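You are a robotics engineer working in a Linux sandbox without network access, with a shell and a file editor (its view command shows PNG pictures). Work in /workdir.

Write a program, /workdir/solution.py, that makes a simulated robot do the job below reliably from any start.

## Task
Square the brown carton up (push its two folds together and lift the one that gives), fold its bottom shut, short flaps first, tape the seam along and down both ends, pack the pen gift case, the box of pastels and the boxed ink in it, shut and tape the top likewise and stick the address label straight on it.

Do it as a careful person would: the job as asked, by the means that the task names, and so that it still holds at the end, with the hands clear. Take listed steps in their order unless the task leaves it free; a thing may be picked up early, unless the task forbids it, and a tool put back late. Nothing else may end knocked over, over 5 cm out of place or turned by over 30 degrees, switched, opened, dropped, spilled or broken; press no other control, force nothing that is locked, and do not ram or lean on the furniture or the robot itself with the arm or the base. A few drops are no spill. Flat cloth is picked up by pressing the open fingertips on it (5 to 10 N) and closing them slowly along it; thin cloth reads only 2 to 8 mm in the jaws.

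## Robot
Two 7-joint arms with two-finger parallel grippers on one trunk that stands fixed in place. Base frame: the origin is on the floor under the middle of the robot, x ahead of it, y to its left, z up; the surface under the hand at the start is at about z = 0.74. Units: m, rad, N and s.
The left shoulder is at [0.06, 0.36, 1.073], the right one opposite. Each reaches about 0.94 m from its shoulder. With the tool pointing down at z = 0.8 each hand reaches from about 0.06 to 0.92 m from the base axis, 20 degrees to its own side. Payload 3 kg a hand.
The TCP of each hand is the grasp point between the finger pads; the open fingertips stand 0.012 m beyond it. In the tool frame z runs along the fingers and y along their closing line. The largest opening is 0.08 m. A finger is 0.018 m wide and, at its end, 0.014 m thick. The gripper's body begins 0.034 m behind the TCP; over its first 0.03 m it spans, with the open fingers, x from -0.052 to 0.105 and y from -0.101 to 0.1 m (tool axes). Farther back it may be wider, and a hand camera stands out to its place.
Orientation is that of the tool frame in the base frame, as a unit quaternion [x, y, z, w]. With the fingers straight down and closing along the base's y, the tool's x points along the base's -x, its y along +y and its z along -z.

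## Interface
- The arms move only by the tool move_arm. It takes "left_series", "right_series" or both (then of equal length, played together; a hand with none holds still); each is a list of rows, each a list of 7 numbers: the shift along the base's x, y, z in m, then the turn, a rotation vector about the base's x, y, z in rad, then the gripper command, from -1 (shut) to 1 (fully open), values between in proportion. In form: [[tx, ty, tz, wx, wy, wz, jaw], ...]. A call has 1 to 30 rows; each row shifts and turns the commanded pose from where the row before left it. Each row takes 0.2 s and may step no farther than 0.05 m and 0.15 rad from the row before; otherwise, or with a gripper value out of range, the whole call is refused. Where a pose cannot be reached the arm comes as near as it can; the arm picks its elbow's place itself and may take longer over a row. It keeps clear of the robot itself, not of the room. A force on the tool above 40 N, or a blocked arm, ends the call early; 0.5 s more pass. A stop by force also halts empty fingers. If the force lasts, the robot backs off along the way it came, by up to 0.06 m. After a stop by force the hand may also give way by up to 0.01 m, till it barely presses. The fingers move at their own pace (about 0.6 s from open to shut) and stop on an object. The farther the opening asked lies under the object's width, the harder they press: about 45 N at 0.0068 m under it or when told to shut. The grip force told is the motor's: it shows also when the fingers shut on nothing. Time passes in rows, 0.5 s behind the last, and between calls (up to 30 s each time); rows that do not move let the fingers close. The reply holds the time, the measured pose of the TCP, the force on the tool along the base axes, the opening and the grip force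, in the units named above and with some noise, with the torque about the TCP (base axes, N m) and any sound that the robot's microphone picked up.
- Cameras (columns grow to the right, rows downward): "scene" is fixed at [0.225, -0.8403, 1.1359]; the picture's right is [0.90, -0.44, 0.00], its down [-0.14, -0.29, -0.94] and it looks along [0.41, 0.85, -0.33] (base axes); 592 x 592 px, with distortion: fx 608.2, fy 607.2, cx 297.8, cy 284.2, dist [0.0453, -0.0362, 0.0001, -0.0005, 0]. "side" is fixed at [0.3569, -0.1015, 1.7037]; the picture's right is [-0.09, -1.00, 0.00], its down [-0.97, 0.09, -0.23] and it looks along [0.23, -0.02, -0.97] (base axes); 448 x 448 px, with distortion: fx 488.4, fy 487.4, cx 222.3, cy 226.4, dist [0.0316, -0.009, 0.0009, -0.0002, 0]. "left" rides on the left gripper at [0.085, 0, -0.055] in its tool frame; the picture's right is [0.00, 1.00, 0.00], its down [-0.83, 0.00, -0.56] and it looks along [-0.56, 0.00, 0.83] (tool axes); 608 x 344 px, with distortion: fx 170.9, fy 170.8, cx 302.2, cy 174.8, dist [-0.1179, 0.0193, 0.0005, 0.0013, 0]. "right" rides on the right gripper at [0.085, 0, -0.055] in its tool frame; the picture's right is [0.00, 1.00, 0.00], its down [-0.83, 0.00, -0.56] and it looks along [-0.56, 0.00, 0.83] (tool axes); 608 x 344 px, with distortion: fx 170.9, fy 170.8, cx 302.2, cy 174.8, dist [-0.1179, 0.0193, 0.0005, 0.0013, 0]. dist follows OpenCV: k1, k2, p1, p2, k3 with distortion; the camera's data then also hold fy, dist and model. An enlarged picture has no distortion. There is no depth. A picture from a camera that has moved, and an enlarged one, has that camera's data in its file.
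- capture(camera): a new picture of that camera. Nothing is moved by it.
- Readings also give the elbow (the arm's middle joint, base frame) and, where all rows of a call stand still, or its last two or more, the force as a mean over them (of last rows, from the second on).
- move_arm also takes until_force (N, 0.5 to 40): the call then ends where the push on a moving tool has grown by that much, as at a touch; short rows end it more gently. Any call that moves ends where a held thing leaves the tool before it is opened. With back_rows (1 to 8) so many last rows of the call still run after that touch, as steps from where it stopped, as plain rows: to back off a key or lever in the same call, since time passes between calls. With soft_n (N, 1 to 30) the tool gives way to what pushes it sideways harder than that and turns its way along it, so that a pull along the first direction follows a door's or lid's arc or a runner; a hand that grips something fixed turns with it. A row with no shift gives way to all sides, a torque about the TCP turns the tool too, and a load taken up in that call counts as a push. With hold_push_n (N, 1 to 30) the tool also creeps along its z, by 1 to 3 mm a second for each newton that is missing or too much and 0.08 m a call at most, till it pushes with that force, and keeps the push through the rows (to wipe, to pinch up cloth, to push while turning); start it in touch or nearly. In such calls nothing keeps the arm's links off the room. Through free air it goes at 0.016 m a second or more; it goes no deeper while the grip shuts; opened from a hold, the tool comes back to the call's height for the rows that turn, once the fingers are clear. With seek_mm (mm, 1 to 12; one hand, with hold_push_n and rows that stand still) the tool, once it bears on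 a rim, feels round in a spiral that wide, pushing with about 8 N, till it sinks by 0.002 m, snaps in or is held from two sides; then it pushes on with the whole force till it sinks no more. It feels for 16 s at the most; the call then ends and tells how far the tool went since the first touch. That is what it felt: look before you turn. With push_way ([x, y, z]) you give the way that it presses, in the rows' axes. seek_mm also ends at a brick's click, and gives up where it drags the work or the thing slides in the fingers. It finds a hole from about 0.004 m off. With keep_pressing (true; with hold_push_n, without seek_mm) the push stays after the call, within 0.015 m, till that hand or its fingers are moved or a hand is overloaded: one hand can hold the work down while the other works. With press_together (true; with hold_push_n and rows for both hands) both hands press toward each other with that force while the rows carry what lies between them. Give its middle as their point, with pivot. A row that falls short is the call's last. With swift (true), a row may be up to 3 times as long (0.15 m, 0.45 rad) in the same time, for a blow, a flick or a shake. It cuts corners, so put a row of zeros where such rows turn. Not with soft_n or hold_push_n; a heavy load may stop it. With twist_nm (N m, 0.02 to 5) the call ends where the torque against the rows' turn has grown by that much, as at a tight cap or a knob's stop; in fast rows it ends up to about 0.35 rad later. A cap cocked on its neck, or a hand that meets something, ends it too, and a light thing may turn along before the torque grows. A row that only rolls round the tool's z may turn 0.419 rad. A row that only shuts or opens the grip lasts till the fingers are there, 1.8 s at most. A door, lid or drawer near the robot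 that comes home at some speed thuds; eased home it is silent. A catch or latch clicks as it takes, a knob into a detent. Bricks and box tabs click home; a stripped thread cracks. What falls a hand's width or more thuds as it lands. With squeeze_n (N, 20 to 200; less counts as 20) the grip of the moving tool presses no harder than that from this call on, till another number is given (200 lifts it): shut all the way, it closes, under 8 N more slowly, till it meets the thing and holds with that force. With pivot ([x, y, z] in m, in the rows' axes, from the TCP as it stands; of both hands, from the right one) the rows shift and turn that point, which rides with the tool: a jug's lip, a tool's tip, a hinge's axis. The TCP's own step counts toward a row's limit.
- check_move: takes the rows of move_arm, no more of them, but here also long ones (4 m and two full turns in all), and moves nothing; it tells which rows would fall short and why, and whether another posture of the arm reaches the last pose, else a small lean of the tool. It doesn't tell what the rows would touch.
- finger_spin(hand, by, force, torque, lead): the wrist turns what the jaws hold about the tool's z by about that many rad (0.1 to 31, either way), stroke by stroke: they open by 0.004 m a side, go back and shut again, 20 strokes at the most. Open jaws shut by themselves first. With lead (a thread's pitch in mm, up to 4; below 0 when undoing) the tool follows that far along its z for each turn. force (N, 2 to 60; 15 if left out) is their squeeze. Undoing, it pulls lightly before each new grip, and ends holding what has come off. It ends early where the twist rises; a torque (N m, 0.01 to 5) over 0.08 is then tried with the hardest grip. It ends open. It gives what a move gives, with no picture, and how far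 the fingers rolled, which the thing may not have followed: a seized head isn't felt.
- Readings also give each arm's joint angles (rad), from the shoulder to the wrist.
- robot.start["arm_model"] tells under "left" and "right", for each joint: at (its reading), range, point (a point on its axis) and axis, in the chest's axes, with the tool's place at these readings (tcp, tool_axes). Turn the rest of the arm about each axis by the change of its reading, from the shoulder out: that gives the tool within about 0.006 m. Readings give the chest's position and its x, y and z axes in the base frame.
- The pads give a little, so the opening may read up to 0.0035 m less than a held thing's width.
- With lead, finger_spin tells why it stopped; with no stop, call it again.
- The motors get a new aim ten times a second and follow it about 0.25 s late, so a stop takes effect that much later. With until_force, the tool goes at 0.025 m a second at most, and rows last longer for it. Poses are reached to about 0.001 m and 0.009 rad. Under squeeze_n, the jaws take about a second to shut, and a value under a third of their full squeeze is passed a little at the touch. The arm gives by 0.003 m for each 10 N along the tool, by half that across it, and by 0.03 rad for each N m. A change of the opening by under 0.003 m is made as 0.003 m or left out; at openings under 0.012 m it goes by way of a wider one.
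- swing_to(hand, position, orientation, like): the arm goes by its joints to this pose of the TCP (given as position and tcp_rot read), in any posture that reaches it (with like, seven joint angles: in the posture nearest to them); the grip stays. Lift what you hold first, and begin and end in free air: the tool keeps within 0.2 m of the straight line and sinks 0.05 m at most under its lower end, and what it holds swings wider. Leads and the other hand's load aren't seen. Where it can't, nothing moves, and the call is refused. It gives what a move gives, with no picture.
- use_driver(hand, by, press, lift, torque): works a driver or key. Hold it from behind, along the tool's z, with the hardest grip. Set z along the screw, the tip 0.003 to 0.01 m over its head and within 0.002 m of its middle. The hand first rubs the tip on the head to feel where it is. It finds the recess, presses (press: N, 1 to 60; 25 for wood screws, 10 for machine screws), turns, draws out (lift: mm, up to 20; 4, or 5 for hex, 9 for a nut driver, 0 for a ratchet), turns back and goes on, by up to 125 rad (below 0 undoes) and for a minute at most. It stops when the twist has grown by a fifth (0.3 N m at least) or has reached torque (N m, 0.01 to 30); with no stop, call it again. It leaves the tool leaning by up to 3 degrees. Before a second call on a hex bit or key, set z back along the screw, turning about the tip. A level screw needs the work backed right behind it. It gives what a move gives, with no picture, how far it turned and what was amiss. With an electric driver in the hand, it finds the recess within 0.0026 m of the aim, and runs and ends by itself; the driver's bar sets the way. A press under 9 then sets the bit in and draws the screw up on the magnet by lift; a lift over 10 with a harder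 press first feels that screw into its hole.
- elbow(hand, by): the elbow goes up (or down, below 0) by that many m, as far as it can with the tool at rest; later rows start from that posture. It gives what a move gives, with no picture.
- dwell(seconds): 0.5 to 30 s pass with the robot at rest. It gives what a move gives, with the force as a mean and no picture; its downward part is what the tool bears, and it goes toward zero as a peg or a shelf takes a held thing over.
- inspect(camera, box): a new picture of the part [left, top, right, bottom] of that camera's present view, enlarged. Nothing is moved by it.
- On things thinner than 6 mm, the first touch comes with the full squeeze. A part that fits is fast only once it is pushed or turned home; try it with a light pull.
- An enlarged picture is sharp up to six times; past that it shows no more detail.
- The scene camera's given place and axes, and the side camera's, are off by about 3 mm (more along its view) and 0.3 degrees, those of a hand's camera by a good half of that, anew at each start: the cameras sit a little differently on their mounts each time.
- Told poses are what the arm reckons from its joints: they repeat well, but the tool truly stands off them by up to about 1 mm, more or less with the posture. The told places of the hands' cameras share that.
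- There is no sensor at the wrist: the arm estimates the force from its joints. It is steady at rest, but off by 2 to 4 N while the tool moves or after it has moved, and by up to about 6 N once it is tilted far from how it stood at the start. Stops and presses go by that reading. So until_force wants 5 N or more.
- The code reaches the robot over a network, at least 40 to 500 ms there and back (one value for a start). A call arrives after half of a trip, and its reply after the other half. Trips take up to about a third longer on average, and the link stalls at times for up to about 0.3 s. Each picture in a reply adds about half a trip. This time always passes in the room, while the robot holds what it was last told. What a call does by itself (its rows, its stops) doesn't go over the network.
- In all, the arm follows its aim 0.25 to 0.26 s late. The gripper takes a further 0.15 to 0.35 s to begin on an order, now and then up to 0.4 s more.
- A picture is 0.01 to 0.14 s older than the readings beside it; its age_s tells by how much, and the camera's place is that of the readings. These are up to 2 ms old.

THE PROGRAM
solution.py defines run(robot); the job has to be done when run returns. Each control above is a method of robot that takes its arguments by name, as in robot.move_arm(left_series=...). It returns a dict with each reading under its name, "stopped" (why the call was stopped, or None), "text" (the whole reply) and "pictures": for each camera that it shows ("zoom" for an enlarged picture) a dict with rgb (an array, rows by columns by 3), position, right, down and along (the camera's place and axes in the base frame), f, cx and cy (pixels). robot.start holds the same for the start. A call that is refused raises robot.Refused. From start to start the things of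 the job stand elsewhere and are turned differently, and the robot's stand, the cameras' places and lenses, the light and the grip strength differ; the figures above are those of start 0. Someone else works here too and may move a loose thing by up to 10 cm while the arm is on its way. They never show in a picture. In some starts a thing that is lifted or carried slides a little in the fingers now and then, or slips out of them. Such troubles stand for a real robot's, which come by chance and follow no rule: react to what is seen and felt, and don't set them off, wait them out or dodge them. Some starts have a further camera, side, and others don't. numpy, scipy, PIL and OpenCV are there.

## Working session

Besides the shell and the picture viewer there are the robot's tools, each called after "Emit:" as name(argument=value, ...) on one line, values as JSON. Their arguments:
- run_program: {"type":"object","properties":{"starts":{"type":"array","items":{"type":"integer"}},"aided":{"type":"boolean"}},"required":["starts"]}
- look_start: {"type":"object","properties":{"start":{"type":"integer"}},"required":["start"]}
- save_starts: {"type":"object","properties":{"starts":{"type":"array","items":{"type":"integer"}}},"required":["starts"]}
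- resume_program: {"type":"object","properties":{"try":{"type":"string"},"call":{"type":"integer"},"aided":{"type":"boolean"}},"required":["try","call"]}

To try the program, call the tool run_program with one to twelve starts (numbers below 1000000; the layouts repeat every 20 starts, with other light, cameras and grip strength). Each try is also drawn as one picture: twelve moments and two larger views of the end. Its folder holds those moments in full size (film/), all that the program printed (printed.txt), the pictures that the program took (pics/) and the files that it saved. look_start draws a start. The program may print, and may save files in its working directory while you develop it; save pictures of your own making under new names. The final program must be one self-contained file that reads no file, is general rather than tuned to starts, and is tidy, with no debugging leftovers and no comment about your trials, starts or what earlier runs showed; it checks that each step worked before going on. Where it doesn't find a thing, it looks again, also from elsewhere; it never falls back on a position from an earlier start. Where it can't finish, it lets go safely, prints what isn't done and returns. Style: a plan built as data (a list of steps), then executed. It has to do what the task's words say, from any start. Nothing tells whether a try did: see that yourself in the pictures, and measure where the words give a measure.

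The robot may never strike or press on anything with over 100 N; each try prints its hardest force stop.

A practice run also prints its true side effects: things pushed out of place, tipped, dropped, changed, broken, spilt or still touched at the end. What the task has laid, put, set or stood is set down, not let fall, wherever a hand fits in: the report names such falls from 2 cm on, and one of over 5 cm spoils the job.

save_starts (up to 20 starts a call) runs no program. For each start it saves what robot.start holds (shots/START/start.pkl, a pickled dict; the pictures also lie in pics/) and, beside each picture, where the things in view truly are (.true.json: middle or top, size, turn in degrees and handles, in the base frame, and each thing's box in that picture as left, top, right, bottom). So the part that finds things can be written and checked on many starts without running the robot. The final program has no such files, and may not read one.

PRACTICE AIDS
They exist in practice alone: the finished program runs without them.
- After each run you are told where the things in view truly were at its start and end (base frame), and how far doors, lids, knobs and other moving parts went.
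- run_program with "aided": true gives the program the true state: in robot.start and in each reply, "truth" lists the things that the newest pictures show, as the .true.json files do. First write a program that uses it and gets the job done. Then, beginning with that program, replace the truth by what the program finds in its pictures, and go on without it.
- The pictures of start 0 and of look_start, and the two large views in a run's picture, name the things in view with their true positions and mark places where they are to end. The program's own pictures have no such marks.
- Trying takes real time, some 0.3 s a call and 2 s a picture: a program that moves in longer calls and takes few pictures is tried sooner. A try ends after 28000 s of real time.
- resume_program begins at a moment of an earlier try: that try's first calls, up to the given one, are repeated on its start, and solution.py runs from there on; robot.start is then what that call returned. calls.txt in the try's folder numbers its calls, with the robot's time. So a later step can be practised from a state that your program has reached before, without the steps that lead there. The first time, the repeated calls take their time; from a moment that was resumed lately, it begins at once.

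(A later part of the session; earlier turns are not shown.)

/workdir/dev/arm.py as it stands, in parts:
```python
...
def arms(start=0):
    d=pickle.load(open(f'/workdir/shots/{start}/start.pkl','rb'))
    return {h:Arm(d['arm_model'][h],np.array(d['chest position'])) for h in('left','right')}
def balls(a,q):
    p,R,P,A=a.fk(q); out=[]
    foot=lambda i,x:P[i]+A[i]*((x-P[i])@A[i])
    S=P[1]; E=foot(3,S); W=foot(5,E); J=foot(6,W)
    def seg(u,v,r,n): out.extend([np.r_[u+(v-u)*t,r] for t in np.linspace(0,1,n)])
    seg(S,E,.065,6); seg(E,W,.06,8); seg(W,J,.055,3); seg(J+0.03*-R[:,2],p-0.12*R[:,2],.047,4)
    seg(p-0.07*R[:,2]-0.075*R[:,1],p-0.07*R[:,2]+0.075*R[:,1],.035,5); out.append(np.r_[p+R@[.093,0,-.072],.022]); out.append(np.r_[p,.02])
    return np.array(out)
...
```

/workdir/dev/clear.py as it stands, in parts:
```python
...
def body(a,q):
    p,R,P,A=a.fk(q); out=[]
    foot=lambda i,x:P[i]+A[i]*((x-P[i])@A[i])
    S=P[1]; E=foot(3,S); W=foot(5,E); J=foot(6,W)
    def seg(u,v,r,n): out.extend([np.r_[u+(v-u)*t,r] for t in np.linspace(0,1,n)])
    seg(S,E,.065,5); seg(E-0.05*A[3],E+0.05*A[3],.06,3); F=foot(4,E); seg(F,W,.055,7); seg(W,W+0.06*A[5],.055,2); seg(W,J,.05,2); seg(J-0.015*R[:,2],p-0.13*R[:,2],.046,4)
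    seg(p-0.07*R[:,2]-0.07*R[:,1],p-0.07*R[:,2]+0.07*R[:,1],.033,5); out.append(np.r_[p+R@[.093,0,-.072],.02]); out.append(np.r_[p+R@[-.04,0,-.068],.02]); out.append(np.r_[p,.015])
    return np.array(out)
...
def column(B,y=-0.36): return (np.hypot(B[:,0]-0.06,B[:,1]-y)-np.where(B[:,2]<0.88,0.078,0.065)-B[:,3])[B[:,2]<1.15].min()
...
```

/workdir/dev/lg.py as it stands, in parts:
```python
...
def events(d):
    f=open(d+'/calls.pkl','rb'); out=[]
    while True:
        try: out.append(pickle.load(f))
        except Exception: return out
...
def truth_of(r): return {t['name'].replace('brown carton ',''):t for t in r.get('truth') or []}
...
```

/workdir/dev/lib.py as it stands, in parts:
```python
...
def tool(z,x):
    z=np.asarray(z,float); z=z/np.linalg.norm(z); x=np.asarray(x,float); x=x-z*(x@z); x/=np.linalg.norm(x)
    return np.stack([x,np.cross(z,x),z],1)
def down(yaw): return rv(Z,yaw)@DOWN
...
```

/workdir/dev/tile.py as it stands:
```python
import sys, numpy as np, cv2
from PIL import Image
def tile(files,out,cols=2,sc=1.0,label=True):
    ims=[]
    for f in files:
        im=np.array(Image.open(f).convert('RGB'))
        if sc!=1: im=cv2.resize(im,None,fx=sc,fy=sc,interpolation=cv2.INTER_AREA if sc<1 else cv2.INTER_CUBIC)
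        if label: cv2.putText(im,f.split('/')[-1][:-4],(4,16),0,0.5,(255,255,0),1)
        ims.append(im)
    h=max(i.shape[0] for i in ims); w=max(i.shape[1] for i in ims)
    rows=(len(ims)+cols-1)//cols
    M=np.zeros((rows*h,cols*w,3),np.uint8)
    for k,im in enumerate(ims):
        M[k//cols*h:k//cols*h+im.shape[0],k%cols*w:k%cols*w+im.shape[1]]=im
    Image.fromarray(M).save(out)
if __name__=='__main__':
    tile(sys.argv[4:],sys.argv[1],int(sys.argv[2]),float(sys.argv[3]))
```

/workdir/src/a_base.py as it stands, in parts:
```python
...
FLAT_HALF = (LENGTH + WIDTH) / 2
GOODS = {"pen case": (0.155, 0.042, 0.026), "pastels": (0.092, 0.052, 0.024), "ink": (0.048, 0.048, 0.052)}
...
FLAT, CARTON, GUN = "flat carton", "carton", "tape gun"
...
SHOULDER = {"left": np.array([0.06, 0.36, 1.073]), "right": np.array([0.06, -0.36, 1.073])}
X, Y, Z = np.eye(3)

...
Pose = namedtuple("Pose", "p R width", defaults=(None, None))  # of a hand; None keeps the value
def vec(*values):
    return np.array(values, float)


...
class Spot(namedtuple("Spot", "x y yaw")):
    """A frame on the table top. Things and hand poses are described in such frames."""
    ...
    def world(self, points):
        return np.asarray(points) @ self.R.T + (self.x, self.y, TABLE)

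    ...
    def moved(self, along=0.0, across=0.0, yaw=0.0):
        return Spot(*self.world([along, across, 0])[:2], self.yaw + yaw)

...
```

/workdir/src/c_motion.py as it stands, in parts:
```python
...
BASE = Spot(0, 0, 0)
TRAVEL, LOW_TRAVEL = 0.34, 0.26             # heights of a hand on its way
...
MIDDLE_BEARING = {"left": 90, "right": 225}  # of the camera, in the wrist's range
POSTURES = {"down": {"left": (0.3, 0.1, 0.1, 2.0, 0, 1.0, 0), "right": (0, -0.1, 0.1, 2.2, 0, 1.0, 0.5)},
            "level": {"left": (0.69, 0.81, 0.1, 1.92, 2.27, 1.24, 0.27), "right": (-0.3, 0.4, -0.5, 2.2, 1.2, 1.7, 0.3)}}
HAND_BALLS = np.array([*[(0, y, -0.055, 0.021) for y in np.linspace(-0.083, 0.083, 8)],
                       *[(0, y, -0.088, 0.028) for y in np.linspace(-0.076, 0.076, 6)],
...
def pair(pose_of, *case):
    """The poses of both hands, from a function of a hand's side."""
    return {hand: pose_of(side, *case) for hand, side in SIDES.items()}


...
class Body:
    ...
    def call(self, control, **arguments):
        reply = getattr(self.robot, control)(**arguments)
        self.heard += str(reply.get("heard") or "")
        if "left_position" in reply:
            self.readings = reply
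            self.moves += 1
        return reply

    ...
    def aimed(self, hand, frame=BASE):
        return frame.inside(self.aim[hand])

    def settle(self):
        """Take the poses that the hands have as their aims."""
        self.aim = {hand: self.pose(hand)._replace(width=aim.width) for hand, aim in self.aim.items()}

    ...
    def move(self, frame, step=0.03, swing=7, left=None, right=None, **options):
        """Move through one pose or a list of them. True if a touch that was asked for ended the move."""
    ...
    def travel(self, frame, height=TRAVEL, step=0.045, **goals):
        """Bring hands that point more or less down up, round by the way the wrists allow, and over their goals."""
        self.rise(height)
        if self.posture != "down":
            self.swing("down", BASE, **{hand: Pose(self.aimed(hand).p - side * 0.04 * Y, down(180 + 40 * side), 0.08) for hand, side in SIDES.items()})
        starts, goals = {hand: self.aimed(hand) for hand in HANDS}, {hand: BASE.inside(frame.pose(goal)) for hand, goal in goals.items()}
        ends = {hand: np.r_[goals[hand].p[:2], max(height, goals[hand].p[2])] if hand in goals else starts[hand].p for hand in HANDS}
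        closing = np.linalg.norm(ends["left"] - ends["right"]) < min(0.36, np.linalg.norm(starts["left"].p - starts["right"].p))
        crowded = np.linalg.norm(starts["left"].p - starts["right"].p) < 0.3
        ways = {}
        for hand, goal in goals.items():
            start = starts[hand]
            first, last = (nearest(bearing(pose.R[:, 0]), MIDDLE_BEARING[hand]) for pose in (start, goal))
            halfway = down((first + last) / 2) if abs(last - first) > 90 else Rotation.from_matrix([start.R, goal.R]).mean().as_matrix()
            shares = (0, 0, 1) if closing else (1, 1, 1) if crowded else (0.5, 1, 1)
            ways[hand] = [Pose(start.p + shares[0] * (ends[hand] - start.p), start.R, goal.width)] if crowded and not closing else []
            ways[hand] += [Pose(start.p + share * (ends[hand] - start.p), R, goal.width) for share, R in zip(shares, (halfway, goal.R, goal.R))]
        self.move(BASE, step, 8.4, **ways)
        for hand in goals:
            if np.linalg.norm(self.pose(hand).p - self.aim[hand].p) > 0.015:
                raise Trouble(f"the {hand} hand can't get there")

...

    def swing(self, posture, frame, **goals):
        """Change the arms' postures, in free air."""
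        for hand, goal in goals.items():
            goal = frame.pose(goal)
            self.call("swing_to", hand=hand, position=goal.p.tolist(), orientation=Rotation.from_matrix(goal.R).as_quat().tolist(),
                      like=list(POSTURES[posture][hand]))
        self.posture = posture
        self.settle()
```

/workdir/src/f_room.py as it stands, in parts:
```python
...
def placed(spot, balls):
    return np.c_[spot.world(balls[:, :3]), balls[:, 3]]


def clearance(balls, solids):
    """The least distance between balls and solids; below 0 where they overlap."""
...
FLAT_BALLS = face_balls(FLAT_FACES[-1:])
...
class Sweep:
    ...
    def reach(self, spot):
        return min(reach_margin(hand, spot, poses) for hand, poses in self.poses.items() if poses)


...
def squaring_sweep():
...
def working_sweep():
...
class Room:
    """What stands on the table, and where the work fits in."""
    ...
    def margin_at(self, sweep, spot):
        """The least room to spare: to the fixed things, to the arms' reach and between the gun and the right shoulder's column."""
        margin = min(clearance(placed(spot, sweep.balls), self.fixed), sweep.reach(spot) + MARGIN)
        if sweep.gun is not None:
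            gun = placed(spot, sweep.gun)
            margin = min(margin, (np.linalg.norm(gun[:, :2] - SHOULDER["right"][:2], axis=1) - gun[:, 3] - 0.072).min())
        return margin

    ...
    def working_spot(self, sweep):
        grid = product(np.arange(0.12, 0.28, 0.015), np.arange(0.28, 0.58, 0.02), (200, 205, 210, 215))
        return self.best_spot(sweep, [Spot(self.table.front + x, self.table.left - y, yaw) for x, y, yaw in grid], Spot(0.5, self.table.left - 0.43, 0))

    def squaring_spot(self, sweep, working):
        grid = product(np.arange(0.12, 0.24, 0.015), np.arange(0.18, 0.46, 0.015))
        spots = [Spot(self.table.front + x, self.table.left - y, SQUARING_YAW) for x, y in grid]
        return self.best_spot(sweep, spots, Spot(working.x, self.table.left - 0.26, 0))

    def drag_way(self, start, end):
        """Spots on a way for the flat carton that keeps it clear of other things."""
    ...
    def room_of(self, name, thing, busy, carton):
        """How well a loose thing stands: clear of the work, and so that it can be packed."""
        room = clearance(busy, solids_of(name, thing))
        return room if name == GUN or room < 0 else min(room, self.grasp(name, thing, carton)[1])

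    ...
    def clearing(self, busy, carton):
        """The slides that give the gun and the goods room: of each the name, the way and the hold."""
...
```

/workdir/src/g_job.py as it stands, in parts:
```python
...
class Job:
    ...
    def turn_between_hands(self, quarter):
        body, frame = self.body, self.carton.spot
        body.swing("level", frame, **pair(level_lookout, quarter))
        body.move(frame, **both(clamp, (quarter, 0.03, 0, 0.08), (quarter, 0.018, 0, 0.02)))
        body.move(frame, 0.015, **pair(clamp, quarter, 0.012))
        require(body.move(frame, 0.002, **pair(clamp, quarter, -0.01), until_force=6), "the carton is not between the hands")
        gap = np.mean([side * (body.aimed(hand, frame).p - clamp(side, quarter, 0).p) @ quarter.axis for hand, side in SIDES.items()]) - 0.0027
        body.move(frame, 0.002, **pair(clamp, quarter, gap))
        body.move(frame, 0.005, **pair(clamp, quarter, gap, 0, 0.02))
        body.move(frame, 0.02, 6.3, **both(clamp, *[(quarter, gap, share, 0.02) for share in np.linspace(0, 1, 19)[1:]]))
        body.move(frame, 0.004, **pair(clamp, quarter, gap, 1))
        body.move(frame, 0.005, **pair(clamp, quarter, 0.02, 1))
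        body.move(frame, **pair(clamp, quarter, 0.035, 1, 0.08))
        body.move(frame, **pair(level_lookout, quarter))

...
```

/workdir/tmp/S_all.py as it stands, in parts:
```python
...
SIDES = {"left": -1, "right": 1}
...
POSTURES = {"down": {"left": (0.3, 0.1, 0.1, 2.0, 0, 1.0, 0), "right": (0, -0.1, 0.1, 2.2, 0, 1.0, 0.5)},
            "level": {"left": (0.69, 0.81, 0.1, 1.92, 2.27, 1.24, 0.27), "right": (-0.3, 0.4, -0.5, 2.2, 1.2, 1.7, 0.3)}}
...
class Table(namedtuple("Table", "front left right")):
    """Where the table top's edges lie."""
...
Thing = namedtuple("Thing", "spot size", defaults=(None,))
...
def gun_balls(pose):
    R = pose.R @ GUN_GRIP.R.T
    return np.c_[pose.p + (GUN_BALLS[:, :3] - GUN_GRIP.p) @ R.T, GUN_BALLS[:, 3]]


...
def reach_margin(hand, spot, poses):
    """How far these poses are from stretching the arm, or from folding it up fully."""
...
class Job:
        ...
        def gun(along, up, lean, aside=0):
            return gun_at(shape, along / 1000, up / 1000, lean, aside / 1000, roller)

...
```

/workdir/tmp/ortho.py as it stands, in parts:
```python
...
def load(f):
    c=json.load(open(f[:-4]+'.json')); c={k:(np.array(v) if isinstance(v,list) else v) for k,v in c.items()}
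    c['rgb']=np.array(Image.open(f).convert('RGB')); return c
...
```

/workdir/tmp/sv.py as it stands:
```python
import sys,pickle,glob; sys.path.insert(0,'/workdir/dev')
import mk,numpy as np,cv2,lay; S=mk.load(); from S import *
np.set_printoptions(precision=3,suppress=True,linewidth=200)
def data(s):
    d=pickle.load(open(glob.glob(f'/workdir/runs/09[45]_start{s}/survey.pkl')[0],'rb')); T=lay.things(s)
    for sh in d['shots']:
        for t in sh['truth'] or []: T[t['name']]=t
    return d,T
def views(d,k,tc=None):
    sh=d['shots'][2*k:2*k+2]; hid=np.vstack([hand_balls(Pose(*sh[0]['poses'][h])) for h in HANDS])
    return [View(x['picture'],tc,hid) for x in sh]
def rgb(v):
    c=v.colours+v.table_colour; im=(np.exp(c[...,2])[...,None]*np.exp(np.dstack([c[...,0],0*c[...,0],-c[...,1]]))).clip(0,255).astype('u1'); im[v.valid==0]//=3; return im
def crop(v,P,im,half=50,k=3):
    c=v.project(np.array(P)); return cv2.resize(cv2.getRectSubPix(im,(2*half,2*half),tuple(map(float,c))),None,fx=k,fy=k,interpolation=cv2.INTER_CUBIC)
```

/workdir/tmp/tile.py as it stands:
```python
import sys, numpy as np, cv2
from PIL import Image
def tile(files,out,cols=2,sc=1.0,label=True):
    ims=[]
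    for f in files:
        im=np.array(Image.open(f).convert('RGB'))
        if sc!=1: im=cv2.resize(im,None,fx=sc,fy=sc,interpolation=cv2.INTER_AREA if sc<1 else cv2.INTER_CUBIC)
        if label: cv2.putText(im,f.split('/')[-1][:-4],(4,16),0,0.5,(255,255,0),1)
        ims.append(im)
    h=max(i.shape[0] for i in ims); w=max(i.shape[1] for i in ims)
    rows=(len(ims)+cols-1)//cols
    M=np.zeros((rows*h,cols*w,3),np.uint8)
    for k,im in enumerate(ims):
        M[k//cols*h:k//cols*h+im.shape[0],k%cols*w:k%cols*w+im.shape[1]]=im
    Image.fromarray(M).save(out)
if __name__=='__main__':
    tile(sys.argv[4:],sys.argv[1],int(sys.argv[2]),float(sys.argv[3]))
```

```bash
cd /workdir && cat > tmp/t11.py <<'EOF'
import sys; sys.path.insert(0,'dev'); import lg,numpy as np, mk, arm
from scipy.spatial.transform import Rotation as Rot
np.set_printoptions(precision=3,suppress=True,linewidth=200)
S=mk.load(); A=arm.arms(15)['right']
E=lg.events('runs/097_start15')
for k,n,x in E:
    if k=='call' and n in(156,157,179,182,183,184,185,186,187,189,190,191,193):
        r=x['r']; q=np.array(r['right_joint angles']); p,R,P,Ax=A.fk(q)
        g=S.gun_balls(S.Pose(np.array(r['right_position']),Rot.from_quat(r['right_tcp_rot']).as_matrix()))[0]
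        d=g[:3]-S.SHOULDER['right']; al=d@Ax[1]; T=lg.truth_of(r).get('blue tape gun',{})
        print(n,q,'elbow',r['right_elbow'],'axis',Ax[1],'end',g[:3],'along %.3f radial %.3f'%(al,np.linalg.norm(d-al*Ax[1])),T.get('yaw'),T.get('tilt'))
EOF
python tmp/t11.py; grep -h "   q \|bearing\|box " runs/04[5-9]*/log.txt runs/050*/log.txt | cut -c1-150 | tail -20; python3 dev/tile.py tmp/v.png 3 0.6 runs/089*/s01_end.png runs/051*/s04_end.png runs/093*/s08*.png
```

```text
156 [ 2.32  -0.768 -2.082  1.548  0.775  1.838  1.3  ] elbow [0.2819, -0.4929, 1.272] axis [-0.732 -0.681  0.   ] end [ 0.61  -0.191  1.279] along -0.518 radial 0.324 -139.0 90
157 [ 2.578 -1.014 -2.225  1.48   0.658  1.651  1.218] elbow [0.344, -0.462, 1.1968] axis [-0.534 -0.845  0.   ] end [ 0.64  -0.107  1.124] along -0.524 radial 0.359 -142.0 90
179 [ 2.388 -0.819 -2.124  1.691  0.73   1.676  1.175] elbow [0.298, -0.4869, 1.257] axis [-0.684 -0.729  0.   ] end [ 0.595 -0.14   1.191] along -0.526 radial 0.267 -139.0 90
182 [ 1.543 -0.244 -1.794  2.316  0.75   2.018  0.38 ] elbow [0.1379, -0.4561, 1.375] axis [-1.     0.028  0.   ] end [ 0.366 -0.308  1.193] along -0.304 radial 0.134 36.0 90
183 [ 1.203  0.042 -1.695  2.478  0.555  2.175 -0.59 ] elbow [0.137, -0.3871, 1.3891] axis [-0.933  0.36   0.   ] end [ 0.235 -0.403  1.118] along -0.179 radial 0.051 36.0 90
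184 [ 1.203  0.04  -1.695  2.478  0.555  2.175 -0.59 ] elbow [0.137, -0.3871, 1.3891] axis [-0.933  0.36   0.   ] end [ 0.235 -0.403  1.118] along -0.179 radial 0.051 36.0 90
185 [ 1.203  0.044 -1.695  2.477  0.557  2.175 -0.592] elbow [0.138, -0.3861, 1.3889] axis [-0.933  0.36   0.   ] end [ 0.234 -0.403  1.119] along -0.178 radial 0.051 36.0 90
186 [ 1.131 -0.152 -1.77   2.574  0.333  2.032 -0.871] elbow [0.1061, -0.4519, 1.3829] axis [-0.905  0.426  0.   ] end [ 0.17  -0.45   1.052] along -0.138 radial 0.041 49.0 94
187 [ 1.19  -0.251 -1.843  2.585  0.3    1.965 -0.812] elbow [0.0971, -0.482, 1.3741] axis [-0.928  0.372  0.   ] end [ 0.169 -0.45   1.037] along -0.134 radial 0.056 49.0 94
189 [ 1.218 -0.276 -1.855  2.578  0.305  1.958 -0.775] elbow [0.097, -0.4891, 1.3709] axis [-0.938  0.345  0.   ] end [ 0.175 -0.446  1.038] along -0.137 radial 0.054 49.0 95
190 [ 1.337 -0.401 -1.995  2.58   0.243  1.861 -0.724] elbow [0.0969, -0.5281, 1.351] axis [-0.973  0.232  0.   ] end [ 0.174 -0.446  1.008] along -0.131 radial 0.087 50.0 95
191 [ 1.415  0.318 -1.93   2.393  0.635  2.445 -0.365] elbow [0.147, -0.3022, 1.382] axis [-0.988  0.155  0.   ] end [ 0.265 -0.379  1.202] along -0.205 radial 0.130 58.0 100
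193 [ 0.476  0.707 -1.052  1.513  1.443  2.735  0.77 ] elbow [0.3028, -0.3151, 1.287] axis [-0.458  0.889  0.   ] end [ 0.568 -0.308  1.283] along -0.187 radial 0.520 126.0 102
   q [ 0.79  0.69  0.25  1.5  -0.11  0.84 -0.52] [-2.17  0.92  1.76  2.18 -0.76  0.85 -3.48]
   q [ 0.79  0.69  0.25  1.5  -0.11  0.84 -0.52] [-1.07 -0.05  0.07  2.41  1.43  1.24 -1.38]
   q [ 0.79  0.69  0.25  1.5  -0.11  0.85 -0.52] [-0.79 -0.68  0.37  2.86  1.79  0.74 -1.6 ]
   q [ 0.79  0.7   0.25  1.5  -0.11  0.84 -0.52] [-0.68 -0.77  0.46  2.92  1.9   0.69 -1.5 ]
   q [ 0.46 -0.02  0.26  2.21  0.14  0.85 -0.93] [-0.53 -0.86  0.65  2.93  2.11  0.54 -1.39]
['brown carton', 'pen gift case', 'inside', 'box of pastels', 'boxed ink', 'address label', 'left bottom flap', 'blue tape gun', 'front bottom flap', 
   q [ 0.41  0.7   0.38  1.51  0.21  1.09 -1.94] [-0.38 -0.87  0.96  2.79  2.29  0.24 -1.23]
   q [ 0.43  0.5   0.2   1.78  0.43  0.94 -1.9 ] [-0.37 -0.86  0.95  2.79  2.27  0.23 -1.22]
   q [ 0.47  0.64  0.26  1.64 -0.33  0.89 -1.55] [-0.41 -0.86  1.1   2.73  2.13  0.11 -1.1 ]
   q [ 0.2   0.72  0.55  1.4   0.15  1.28 -1.93] [-0.34 -0.83  1.01  2.75  2.05  0.06 -1.09]
   q [ 0.2   0.72  0.55  1.4   0.15  1.28 -1.93] [-0.42 -0.91  0.86  2.91  2.3   0.46 -1.2 ]
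   q [ 0.2   0.72  0.55  1.4   0.15  1.28 -1.93] [-0.47 -0.83  0.83  2.97  2.5   0.67 -1.26]
```

View /workdir/tmp/v.png

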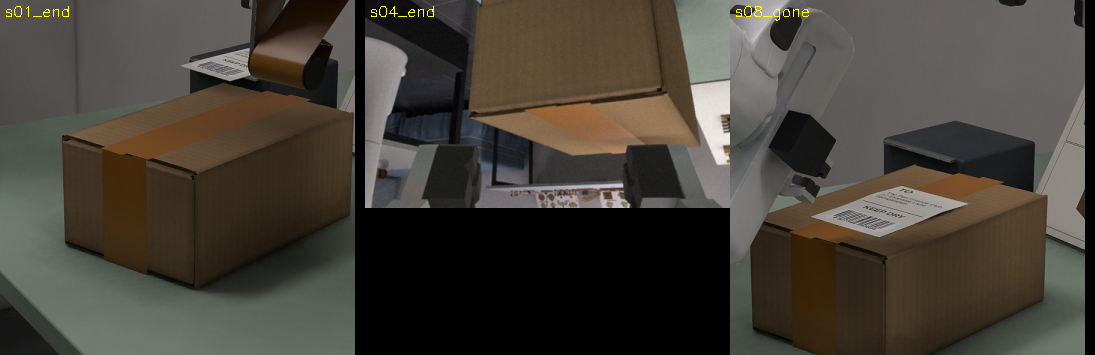

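```bash
cd /workdir && cat tmp/t9.py; cat > tmp/t12.py <<'EOF'
import sys; sys.path.insert(0,'dev'); import numpy as np, mk, pickle
S=mk.load()
sc=pickle.load(open('tmp/scenes.pkl','rb')); print(type(sc),len(sc)); print(sc[15] if isinstance(sc,(dict,list)) else '')
EOF
python tmp/t12.py; python - <<'EOF'
import sys; sys.path.insert(0,'/workdir/dev'); import lg,numpy as np
E=lg.events('/workdir/runs/097_start15')
for k,n,x in E:
    if k=='call' and 'left_position' in x['r'] and x['chain'][1][0] in('travel','swing','take_gun','lay_gun_down') : print(n,np.round(x['r']['left_joint angles'],1),np.round(x['r']['right_joint angles'],1))
EOF
```

```text
from sv import *
import time
sc=pickle.load(open('scenes.pkl','rb'))
SQ,WK=squaring_sweep(),working_sweep()
def room(c):
    r=Room(Table(*c['tb']),Spot(*c['lf']),Spot(*c['lab']))
    r.loose={n:Thing(Spot(*g),GOODS[n]) for n,g in c['goods'].items()}; r.loose[GUN]=Thing(Spot(*c['gun'])); r.loose[FLAT]=Thing(Spot(*c['fl'])); return r
if __name__=='__main__':
  #(WK.reach(Spot(0.4985,-0.202,204.5)),WK.reach(Spot(0.51,-0.211,199.5)),r.margin_at(WK,Spot(0.4985,-0.202,204.5)))
  for s,c in sc.items():
    r=room(c); t=time.time(); o=f"{s:2d} L{c['lf'][0]-c['tb'][0]:.2f}"
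    def park(n,busy):
        global o
        th=r.loose[n]; g=r.room_of(n,th,busy,wk)
        if g<0.006:
            g2,way,hold=r.parking(n,busy,wk); p=way[-1]; r.loose[n]=th._replace(spot=p); o+=f" {n[:3]}:{g*1000:.0f}>({(p.x-th.spot.x)*100:.0f},{(p.y-th.spot.y)*100:.0f},{p.yaw-th.spot.yaw:.0f}){g2*1000:.0f}"
    wk=r.working_spot(WK); sq=r.squaring_spot(SQ,wk); way=r.drag_way(Spot(*c['fl']),sq.moved(FLAT_HALF))
    for sw,sp in((SQ,sq),(WK,wk)):
        o+=f" | {sp.x:.2f} {sp.y:.2f} {sp.yaw} m{r.margin_at(sw,sp)*1000:.0f}"
    b1=np.vstack([placed(sq,SQ.low)]+[placed(p,FLAT_BALLS) for p in way]); b2=placed(wk,WK.low)
    o+=f" drag {min(clearance(placed(p,FLAT_BALLS),r.besides(GUN,FLAT)) for p in way)*1000:.0f}"
    park(GUN,b1)
    for n in ('ink','pen case','pastels'): park(n,np.vstack([b1,b2]))
    del r.loose[FLAT]; o+=' |'; park(GUN,b2); o+=' G'
    for n in GOODS:
        sp,g=r.grasp(n,r.loose[n],wk); o+=f" {g*1000:.0f}"; del r.loose[n]
    print(o,f'{time.time()-t:.1f}s')
<class 'dict'> 20
{'tb': (np.float64(0.318), 0.16000000000000003, -0.74), 'fl': (np.float64(0.47670134648083684), np.float64(-0.32528704448178014), np.float64(268.5271255673581)), 'lf': (np.float64(0.7020000000000005), np.float64(-0.2915), np.float64(-0.0)), 'lab': (0.676, 0.021, 14.0), 'gun': (0.516, -0.621, 2.0), 'goods': {'pen case': (0.391, 0.054, -81.0), 'pastels': (0.493, 0.088, -50.0), 'ink': (0.499, -0.033, 167.0)}}
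54 [ 0.2  0.4  0.9  1.7 -0.3  1.2  0.5] [ 0.  -0.6 -0.3  2.6 -0.2  1.1 -0.9]
57 [-0.2 -0.6  0.4  2.6  0.3  1.1 -0.3] [ 0.  -0.4  0.   2.5  0.   1.1  0.1]
65 [ 0.1  0.2  0.9  1.9 -0.2  1.2  0.4] [ 0.1 -0.6 -0.3  2.6 -0.2  1.1 -0.8]
68 [-0.1  0.3  1.   1.9 -0.2  1.  -0.7] [ 0.2 -0.5 -0.4  2.5 -0.4  1.1 -1.5]
91 [ 0.1  0.5  1.1  1.7 -0.5  1.3  0.6] [ 0.3 -0.7 -0.6  2.6 -0.4  1.2 -0.7]
107 [ 0.6  0.3  0.3  1.7 -0.1  1.2  0.2] [-0.7  0.3 -0.1  2.   1.   2.1  0.6]
108 [ 0.6  0.3  0.3  1.7 -0.1  1.2  0.2] [ 0.7 -0.6 -1.   2.3 -0.5  1.2 -0.7]
109 [ 0.7  0.3  0.4  1.7 -0.1  1.2  0.4] [ 0.5 -0.8 -0.8  2.6 -0.5  1.3 -0.6]
112 [ 0.3 -0.5 -0.   2.6 -0.   1.1 -0. ] [ 1.1 -0.4 -1.   2.3 -0.4  1.1 -1.2]
120 [ 0.6  0.   0.3  2.  -0.   1.1  0.2] [ 0.7 -0.9 -0.7  2.6 -0.6  1.3 -0.3]
123 [ 0.6  0.5  0.3  1.4 -0.1  1.3 -0.1] [ 0.5 -0.8 -0.2  2.7 -0.2  1.4  1.3]
131 [ 0.6  0.   0.3  2.  -0.   1.1  0.2] [ 0.8 -0.9 -0.7  2.6 -0.6  1.3 -0.3]
134 [ 0.6  0.   0.3  2.1 -0.   0.7 -0. ] [ 1.5 -1.  -1.2  2.2 -0.5  1.5 -1.6]
141 [ 0.5  0.   0.4  2.  -0.   1.1  0.2] [ 0.7 -0.9 -0.7  2.6 -0.6  1.3 -0.3]
144 [ 0.3 -0.5 -0.   2.6 -0.   1.1 -0. ] [ 1.1 -0.4 -1.6  2.2 -0.5  1.  -0.3]
146 [ 0.3 -0.5 -0.   2.6 -0.   1.1 -0. ] [ 1.5 -0.6 -1.9  1.9 -0.6  1.1 -0.2]
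149 [ 0.3 -0.5 -0.   2.6 -0.   1.1 -0. ] [ 1.8 -0.9 -2.3  1.9 -0.9  0.8 -0. ]
152 [ 0.3 -0.5 -0.   2.6 -0.   1.1 -0. ] [ 1.8 -0.9 -2.3  1.9 -1.   0.8 -0. ]
153 [ 0.3 -0.5 -0.   2.6 -0.   1.1 -0. ] [ 1.7 -0.8 -2.1  1.9 -0.8  0.9 -0.1]
154 [ 0.3 -0.5 -0.   2.6 -0.   1.1 -0. ] [ 0.7 -0.5 -1.3  2.2 -0.5  1.2 -0.4]
155 [ 0.4 -0.1  0.6  2.1  0.1  1.1  1.6] [ 0.7 -0.5 -1.3  2.2 -0.5  1.2 -0.4]
194 [ 0.3 -0.1  0.6  2.1  0.1  1.1  1.5] [ 1.2  0.4 -2.   2.2  0.4  1.1 -1. ]
195 [ 0.3 -0.1  0.6  2.1  0.1  1.1  1.5] [ 0.2  0.8 -0.7  1.9  0.8  0.7 -1.1]
196 [ 0.3 -0.1  0.6  2.1  0.1  1.1  1.5] [ 0.1  0.8 -0.7  1.9  0.8  0.7 -1.1]
200 [ 0.2 -0.5  0.   2.6  0.   1.1 -0.1] [ 0.7  0.2 -1.3  2.2  0.2  0.9 -0.8]
203 [ 0.5  0.   0.4  2.  -0.   1.1  0.2] [ 0.5 -0.8 -0.6  2.6 -0.4  1.2 -0.4]
```

```bash
cd /workdir && python - <<'EOF'
import sys; sys.path.insert(0,'dev'); from edit import sub
sub('f_room.py',("""            margin = min(margin, (np.linalg.norm(gun[:, :2] - SHOULDER["right"][:2], axis=1) - gun[:, 3] - 0.072).min())
""","""            away = gun[:, :3] - SHOULDER["right"]
            gaps = np.minimum(np.linalg.norm(away, axis=1) - SHOULDER_RADIUS, np.linalg.norm(away[:, :2], axis=1) - COLUMN_RADIUS)
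            margin = min(margin, (gaps - gun[:, 3]).min())
"""),("between the gun and the right shoulder's column.","between the gun and the right shoulder."))
sub('a_base.py',("X, Y, Z = np.eye(3)","SHOULDER_RADIUS, COLUMN_RADIUS = 0.13, 0.072  # of a shoulder's housing, and of the column under it\nX, Y, Z = np.eye(3)"))
EOF
cat > tmp/t9.py <<'EOF'
import sys,pickle,time; sys.path.insert(0,'/workdir/dev'); import mk; S=mk.load(); globals().update({k:v for k,v in S.__dict__.items() if k[0]!='_'})
sc=pickle.load(open('/workdir/tmp/scenes.pkl','rb'))
SQ,WK=squaring_sweep(),working_sweep()
def room(c):
    r=Room(Table(*c['tb']),Spot(*c['lf']),Spot(*c['lab']))
    r.loose={n:Thing(Spot(*g),GOODS[n]) for n,g in c['goods'].items()}; r.loose[GUN]=Thing(Spot(*c['gun'])); r.loose[FLAT]=Thing(Spot(*c['fl'])); return r
if __name__=='__main__':
  for s,c in sc.items():
    r=room(c); t=time.time(); o=f"{s:2d} f{c['tb'][0]:.2f} l{c['tb'][1]:.2f} L{c['lf'][0]-c['tb'][0]:.2f}"
    wk=r.working_spot(WK); sq=r.squaring_spot(SQ,wk); way=r.drag_way(Spot(*c['fl']),sq.moved(FLAT_HALF))
    for sw,sp in((SQ,sq),(WK,wk)): o+=f" | {sp.x:.2f} {sp.y:.2f} {sp.yaw} m{r.margin_at(sw,sp)*1000:.0f}"
    o+=f" (fix{[int(1000*clearance(placed(wk,WK.balls),[f])) for f in r.fixed]} reach{WK.reach(wk)*1000:.0f})"
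    if len(sys.argv)>1:
        busy=np.vstack([placed(sq,SQ.low),placed(wk,WK.low)]+[placed(p,FLAT_BALLS) for p in way])
        for n,w,h in r.clearing(busy,wk):
            o+=f" {n[:3]}({(w[-1].x-w[0].x)*100:.0f},{(w[-1].y-w[0].y)*100:.0f},{w[-1].yaw-w[0].yaw:.0f})"; r.loose[n]=r.loose[n]._replace(spot=w[-1])
        o+=' G'+' '.join(f"{r.room_of(n,r.loose[n],busy,wk)*1000:.0f}" for n in(GUN,*GOODS))
    print(o,f'{time.time()-t:.1f}s')
EOF
python tmp/t9.py 1
```

```text
 0 f0.41 l0.21 L0.43 | 0.53 -0.08 -90 m31 | 0.53 -0.23 215 m30 (fix[87, 42, 57] reach18) tap(8,-4,0) pas(-2,2,0) G16 17 13 8 1.7s
 1 f0.32 l0.16 L0.43 | 0.43 -0.20 -90 m27 | 0.51 -0.24 215 m26 (fix[34, 34, 30] reach14) tap(14,-2,0) pas(-4,6,-50) pen(-2,-0,0) ink(4,2,0) G13 24 13 14 3.4s
 2 f0.36 l0.31 L0.43 | 0.48 0.05 -90 m92 | 0.53 -0.11 200 m28 (fix[64, 87, 83] reach18) tap(10,-10,0) pas(-0,2,0) ink(6,4,0) G15 23 23 15 2.0s
 3 f0.32 l0.21 L0.43 | 0.43 -0.09 -90 m32 | 0.53 -0.23 215 m24 (fix[24, 41, 31] reach19) tap(10,-6,0) ink(2,4,0) G14 25 11 20 1.8s
 4 f0.32 l0.16 L0.33 | 0.43 -0.11 -90 m88 | 0.45 -0.28 215 m0 (fix[0, 107, 131] reach-11) tap(8,-8,0) pen(-0,2,0) G17 15 40 21 1.8s
 5 f0.27 l0.31 L0.42 | 0.40 -0.01 -90 m54 | 0.48 -0.05 210 m14 (fix[16, 25, 16] reach21) tap(8,-8,0) pen(-0,2,0) pas(-4,4,0) ink(-0,12,0) G19 15 13 14 2.0s
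 6 f0.41 l0.21 L0.44 | 0.53 -0.03 -90 m32 | 0.53 -0.23 215 m30 (fix[109, 90, 111] reach18) tap(6,-0,0) pas(-2,2,50) ink(24,-2,0) G13 22 10 18 5.0s
 7 f0.27 l0.26 L0.42 | 0.39 -0.06 -90 m49 | 0.48 -0.26 215 m14 (fix[15, 120, 127] reach3) tap(22,2,-25) G5 11 42 12 2.6s
 8 f0.31 l0.16 L0.45 | 0.45 -0.14 -90 m44 | 0.51 -0.24 215 m25 (fix[46, 71, 62] reach15) tap(8,-10,0) pen(-0,4,-25) ink(14,-0,25) pas(-2,4,-25) G18 16 14 13 3.7s
 9 f0.36 l0.21 L0.43 | 0.48 -0.08 -90 m55 | 0.53 -0.23 215 m31 (fix[48, 106, 98] reach19) tap(14,-6,0) ink(2,-0,0) G13 9 41 14 1.9s
10 f0.32 l0.26 L0.39 | 0.43 -0.12 -90 m27 | 0.50 -0.24 215 m13 (fix[13, 75, 78] reach18) tap(16,2,-25) pas(-2,2,-50) ink(-2,-0,0) G8 26 12 10 11.0s
11 f0.36 l0.16 L0.46 | 0.48 -0.16 -90 m38 | 0.51 -0.24 215 m26 (fix[85, 27, 60] reach14) tap(10,-6,0) pen(-0,2,0) ink(14,-4,0) pas(-2,2,-50) G16 13 18 11 6.8s
12 f0.34 l0.31 L0.34 | 0.46 0.02 -90 m58 | 0.46 -0.01 215 m19 (fix[19, 20, 31] reach34) tap(8,-0,-25) pen(2,6,-50) pas(2,-0,25) ink(2,2,-25) G12 24 18 13 2.0s
13 f0.36 l0.11 L0.41 | 0.50 -0.18 -90 m46 | 0.51 -0.23 215 m25 (fix[45, 36, 58] reach23) tap(12,-2,0) pen(2,4,50) pas(-2,4,50) ink(2,4,0) G21 13 26 15 2.2s
14 f0.41 l0.21 L0.45 | 0.53 -0.05 -90 m77 | 0.53 -0.21 215 m33 (fix[106, 86, 104] reach28) tap(4,-10,0) pen(-0,2,0) pas(-0,-0,25) ink(-2,2,0) G14 24 32 12 1.8s
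15 f0.32 l0.16 L0.38 | 0.48 -0.11 -90 m59 | 0.48 -0.26 215 m14 (fix[14, 58, 73] reach2) tap(-0,-6,0) ink(6,2,0) G8 30 10 13 3.1s
16 f0.42 l0.21 L0.43 | 0.54 -0.06 -90 m49 | 0.54 -0.23 215 m28 (fix[84, 106, 125] reach16) tap(12,-6,0) pas(-4,4,50) G14 10 38 9 4.0s
17 f0.33 l0.16 L0.40 | 0.45 -0.13 -90 m34 | 0.51 -0.24 215 m15 (fix[14, 63, 53] reach15) tap(14,-6,0) pas(-0,2,0) ink(8,8,25) G14 24 34 13 3.7s
18 f0.33 l0.16 L0.39 | 0.45 -0.16 -90 m38 | 0.48 -0.26 215 m14 (fix[24, 54, 68] reach2) tap(6,-4,0) pen(-0,-0,25) pas(-2,-2,-50) ink(4,4,0) G14 15 12 15 3.9s
19 f0.38 l0.16 L0.41 | 0.51 -0.11 -90 m27 | 0.51 -0.24 215 m25 (fix[57, 98, 102] reach13) tap(10,-4,-25) pen(-0,4,0) pas(-0,6,0) G15 13 26 14 2.0s
```

```bash
cd /workdir/tmp && cat > t13.py <<'EOF'
from t9 import *
for s in (4,7,15,5):
    r=room(sc[s]); print(s,sc[s]['lf'],sc[s]['lab'])
    for yaw in range(190,241,5):
        best=max(((r.margin_at(WK,Spot(r.table.front+x,r.table.left-y,yaw)),x,y) for x in np.arange(0.105,0.28,0.0075) for y in np.arange(0.26,0.58,0.01)))
        wk=Spot(r.table.front+best[1],r.table.left-best[2],yaw)
        B=placed(wk,WK.balls); g=[clearance(b[None],r.fixed[:1]) for b in B]; i=int(np.argmin(g))
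        print('  ',yaw,np.round(best,3),np.round(wk[:2],3),f"leaf {g[i]*1000:.0f}",WK.balls[i].round(3),[f"{reach_margin(h,wk,p)*1000:.0f}" for h,p in WK.poses.items()],int(np.argmin([reach_margin('left',wk,[p]) for p in WK.poses['left']])),len(WK.poses['left']))
EOF
python t13.py
```

```text
4 (np.float64(0.6484800000000005), np.float64(-0.293), np.float64(2.2906100426385296)) (0.667, 0.051, -22.0)
   190 [-0.025  0.18   0.36 ] [ 0.495 -0.2  ] leaf -22 [-0.214  0.     0.143  0.056] ['26', '-35'] 12 24
   195 [-0.019  0.172  0.32 ] [ 0.487 -0.16 ] leaf -15 [-0.214  0.     0.143  0.056] ['68', '-30'] 12 24
   200 [-0.01   0.165  0.28 ] [ 0.48 -0.12] leaf -8 [-0.273  0.088  0.206  0.028] ['110', '-21'] 12 24
   205 [-0.004  0.15   0.49 ] [ 0.465 -0.33 ] leaf 5 [-0.198  0.23   0.216  0.052] ['-16', '6'] 23 24
   210 [0.    0.142 0.46 ] [ 0.457 -0.3  ] leaf 2 [-0.198  0.23   0.216  0.052] ['-9', '2'] 23 24
   215 [0.002 0.127 0.44 ] [ 0.442 -0.28 ] leaf 6 [-0.198  0.23   0.216  0.052] ['-10', '-9'] 23 24
   220 [0.003 0.12  0.41 ] [ 0.435 -0.25 ] leaf 6 [-0.198  0.23   0.216  0.052] ['-1', '-9'] 23 24
   225 [0.002 0.105 0.37 ] [ 0.42 -0.21] leaf 2 [-0.026  0.34   0.126  0.052] ['19', '-10'] 23 24
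   230 [-0.012  0.105  0.39 ] [ 0.42 -0.23] leaf -12 [-0.026  0.34   0.126  0.052] ['-22', '-14'] 23 24
   235 [-0.027  0.105  0.38 ] [ 0.42 -0.22] leaf -27 [-0.026  0.34   0.126  0.052] ['-32', '-8'] 23 24
   240 [-0.039  0.105  0.37 ] [ 0.42 -0.21] leaf -39 [-0.026  0.34   0.126  0.052] ['-42', '-2'] 23 24
7 (np.float64(0.6909600000000005), np.float64(-0.1925), np.float64(2.2906100426385296)) (0.56, 0.15, 0.0)
   190 [-0.007  0.255  0.46 ] [ 0.522 -0.2  ] leaf -6 [-0.214  0.     0.143  0.056] ['5', '-14'] 12 24
   195 [-0.     0.247  0.41 ] [ 0.514 -0.15 ] leaf 1 [-0.214  0.     0.143  0.056] ['54', '-12'] 12 24
   200 [-0.002  0.24   0.39 ] [ 0.507 -0.13 ] leaf 8 [-0.273  0.088  0.206  0.028] ['83', '7'] 12 24
   205 [0.004 0.21  0.33 ] [ 0.477 -0.07 ] leaf 25 [-0.198  0.23   0.216  0.052] ['103', '-8'] 18 24
   210 [0.009 0.217 0.32 ] [ 0.484 -0.06 ] leaf 10 [-0.198  0.23   0.216  0.052] ['92', '31'] 18 24
   215 [0.014 0.21  0.52 ] [ 0.477 -0.26 ] leaf 15 [-0.198  0.23   0.216  0.052] ['3', '28'] 23 24
   220 [0.015 0.187 0.5  ] [ 0.454 -0.24 ] leaf 27 [-0.198  0.23   0.216  0.052] ['5', '12'] 23 24
   225 [0.018 0.18  0.47 ] [ 0.447 -0.21 ] leaf 18 [-0.026  0.34   0.126  0.052] ['13', '15'] 23 24
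   230 [0.017 0.157 0.44 ] [ 0.424 -0.18 ] leaf 20 [-0.026  0.34   0.126  0.052] ['26', '7'] 23 24
   235 [0.017 0.142 0.41 ] [ 0.41 -0.15] leaf 17 [-0.026  0.34   0.126  0.052] ['38', '8'] 23 24
   240 [0.017 0.12  0.38 ] [ 0.387 -0.12 ] leaf 22 [-0.026  0.34   0.126  0.052] ['54', '6'] 23 24
15 (np.float64(0.7020000000000005), np.float64(-0.2915), np.float64(-0.0)) (0.676, 0.021, 14.0)
   190 [-0.003  0.21   0.35 ] [ 0.528 -0.19 ] leaf -1 [-0.214  0.     0.143  0.056] ['7', '-15'] 12 24
   195 [0.005 0.202 0.31 ] [ 0.52 -0.15] leaf 8 [-0.214  0.     0.143  0.056] ['49', '-7'] 12 24
   200 [0.004 0.202 0.29 ] [ 0.52 -0.13] leaf 8 [-0.273  0.088  0.206  0.028] ['72', '19'] 12 24
   205 [-0.002  0.202  0.44 ] [ 0.52 -0.28] leaf -2 [-0.198  0.23   0.216  0.052] ['-13', '57'] 12 24
   210 [0.009 0.18  0.44 ] [ 0.498 -0.28 ] leaf 9 [-0.198  0.23   0.216  0.052] ['2', '44'] 23 24
   215 [0.014 0.165 0.42 ] [ 0.483 -0.26 ] leaf 15 [-0.198  0.23   0.216  0.052] ['2', '34'] 23 24
   220 [0.019 0.15  0.39 ] [ 0.468 -0.23 ] leaf 19 [-0.026  0.34   0.126  0.052] ['11', '28'] 23 24
   225 [0.02  0.127 0.37 ] [ 0.446 -0.21 ] leaf 21 [-0.026  0.34   0.126  0.052] ['14', '14'] 23 24
   230 [0.018 0.112 0.35 ] [ 0.43 -0.19] leaf 18 [-0.026  0.34   0.126  0.052] ['15', '8'] 23 24
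   235 [0.011 0.105 0.34 ] [ 0.423 -0.18 ] leaf 11 [-0.026  0.34   0.126  0.052] ['6', '7'] 23 24
   240 [-0.     0.105  0.33 ] [ 0.423 -0.17 ] leaf -0 [-0.026  0.34   0.126  0.052] ['-4', '14'] 23 24
5 (np.float64(0.6898800000000005), np.float64(-0.143), np.float64(2.2906100426385296)) (0.592, 0.166, 34.0)
   190 [-0.007  0.255  0.51 ] [ 0.522 -0.2  ] leaf -6 [-0.214  0.     0.143  0.056] ['5', '-14'] 12 24
   195 [-0.     0.247  0.46 ] [ 0.514 -0.15 ] leaf 2 [-0.214  0.     0.143  0.056] ['54', '-12'] 12 24
   200 [0.008 0.24  0.42 ] [ 0.507 -0.11 ] leaf 8 [-0.273  0.088  0.206  0.028] ['94', '-1'] 12 24
   205 [0.013 0.225 0.38 ] [ 0.492 -0.07 ] leaf 13 [-0.198  0.23   0.216  0.052] ['115', '6'] 18 24
   210 [0.014 0.21  0.36 ] [ 0.477 -0.05 ] leaf 16 [-0.198  0.23   0.216  0.052] ['82', '21'] 18 24
   215 [0.014 0.21  0.57 ] [ 0.477 -0.26 ] leaf 16 [-0.198  0.23   0.216  0.052] ['3', '28'] 23 24
   220 [0.016 0.202 0.54 ] [ 0.469 -0.23 ] leaf 16 [-0.198  0.23   0.216  0.052] ['11', '29'] 23 24
   225 [0.021 0.18  0.52 ] [ 0.447 -0.21 ] leaf 25 [-0.026  0.34   0.126  0.052] ['13', '15'] 23 24
   230 [0.017 0.157 0.49 ] [ 0.424 -0.18 ] leaf 21 [-0.026  0.34   0.126  0.052] ['26', '7'] 23 24
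   235 [0.018 0.142 0.46 ] [ 0.41 -0.15] leaf 18 [-0.026  0.34   0.126  0.052] ['38', '8'] 23 24
   240 [0.017 0.127 0.44 ] [ 0.394 -0.13 ] leaf 17 [-0.026  0.34   0.126  0.052] ['42', '7'] 23 24
```

```bash
cd /workdir && cat > tmp/t14.py <<'EOF'
import sys; sys.path.insert(0,'dev'); import numpy as np, mk, arm
S=mk.load(); np.set_printoptions(precision=2,suppress=True)
for st in (15,0):
  A=arm.arms(st)
  for h,side in S.SIDES.items():
    p=np.array([0.48,-0.27-side*0.22,1.08])
    for n,R in(('down',S.down(180+40*side)),('level',S.tool(side*S.Y,S.Z))):
        print(st,h,n,*A[h].ik(p,R,S.POSTURES[n][h],n=200))
print(A['left'].lim.T, A['right'].lim.T)
EOF
python tmp/t14.py;  python - <<'EOF'
import sys; sys.path.insert(0,'/workdir/dev'); import lg,numpy as np
E=lg.events('/workdir/runs/097_start15')
for k,n,x in E:
    if k=='call' and n in (95,98,102,105): print(n,np.round(x['r']['left_joint angles'],2),np.round(x['r']['right_joint angles'],2))
EOF
```

```text
15 left down [ 0.65  0.11  0.13  1.91 -0.02  1.13  0.09] 3.4705079990254734e-07 1.1308451470739496
15 left level [0.5  0.06 0.   2.35 1.96 1.24 0.66] 7.532054015120157e-06 0.6826845679383875
15 right down [-0.14 -0.34 -0.15  2.4  -0.06  1.07 -0.95] 3.356005117426833e-06 0.6343505056021672
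15 right level [-0.63  0.27 -0.12  2.06  1.02  2.1   0.64] 9.02226988526444e-07 0.9736076915077025
0 left down [ 0.65  0.11  0.13  1.91 -0.02  1.13  0.09] 3.4671173824423344e-07 1.1313022326566982
0 left level [0.5  0.07 0.   2.35 1.96 1.24 0.66] 7.519860587720386e-06 0.6831704556987859
0 right down [-0.14 -0.33 -0.15  2.4  -0.05  1.07 -0.95] 3.3435266903163608e-06 0.6347790065011965
0 right level [-0.63  0.27 -0.12  2.06  1.02  2.1   0.64] 9.011284946467221e-07 0.9740151771632815
[[-2.86 -1.73 -2.86  0.1  -2.86 -0.58 -3.65]
 [ 2.86  1.73  2.86  3.04  2.86  3.12  2.08]] [[-2.86 -1.73 -2.86  0.1  -2.86 -0.58 -3.65]
 [ 2.86  1.73  2.86  3.04  2.86  3.12  2.08]]
95 [0.22 0.33 0.52 2.13 2.07 1.02 0.52] [-0.68  0.36 -0.13  2.04  0.95  2.1   0.56]
98 [ 0.39  0.86  0.43  1.87  2.1   1.06 -0.15] [-0.65  0.7  -0.05  2.1   0.93  1.81 -0.09]
102 [0.22 0.91 0.6  1.77 1.94 0.91 1.5 ] [-0.5   0.7  -0.17  2.    1.05  1.91  1.56]
105 [0.13 0.34 0.62 2.13 2.05 0.99 0.5 ] [-0.67  0.35 -0.14  2.04  0.95  2.1   0.55]
```

```bash
cd /workdir && python - <<'EOF'
import sys; sys.path.insert(0,'dev'); from edit import sub
s=open('src/c_motion.py').read()
a=s.index('POSTURES = '); b=s.index('HAND_BALLS = ')
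s=s[:a]+'''# The hands point down or at each other. They change over in one place; of each posture, the tool's axes and the joints (rad) there.
CHANGING_PLACE = {"left": vec(0.48, -0.05, TRAVEL), "right": vec(0.48, -0.49, TRAVEL)}
POSTURES = {"down": {"left": (down(140), [0.65, 0.11, 0.13, 1.91, -0.02, 1.13, 0.09]),
                     "right": (down(220), [-0.14, -0.34, -0.15, 2.4, -0.06, 1.07, -0.95])},
            "level": {"left": (tool(-Y, Z), [0.42, 0.1, 0.1, 2.35, 1.96, 1.22, 0.64]),
                      "right": (tool(Y, Z), [-0.63, 0.27, -0.12, 2.06, 1.02, 2.1, 0.64])}}
'''+s[b:]
a=s.index('    def swing(')
s=s[:a]+'''    def take_posture(self, posture):
        if posture == self.posture:
            return
        places = {hand: Pose(CHANGING_PLACE[hand], R, 0.08) for hand, (R, _) in POSTURES[self.posture].items()}
        if self.posture == "down":
            self.travel(BASE, **places)
        else:
            self.move(BASE, 0.04, **places)
        self.posture = posture
        for hand, (R, joints) in POSTURES[posture].items():
            self.call("swing_to", hand=hand, position=BASE.world(CHANGING_PLACE[hand]).tolist(),
                      orientation=Rotation.from_matrix(R).as_quat().tolist(), like=joints)
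        self.settle()
'''
open('src/c_motion.py','w').write(s)
sub('c_motion.py',("""        if self.posture != "down":
            self.swing("down", BASE, **{hand: Pose(self.aimed(hand).p - side * 0.04 * Y, down(180 + 40 * side), 0.08) for hand, side in SIDES.items()})
""","""        self.take_posture("down")
"""))
sub('g_job.py',("""        body.swing("level", frame, **pair(level_lookout, quarter))
""","""        body.take_posture("level")
        body.move(frame, 0.04, **pair(level_lookout, quarter))
"""))
sub('f_room.py',("(200, 205, 210, 215))","range(200, 221, 5))"))
EOF
dev/go stop=1 snap=1
```

```text
(no output)
```

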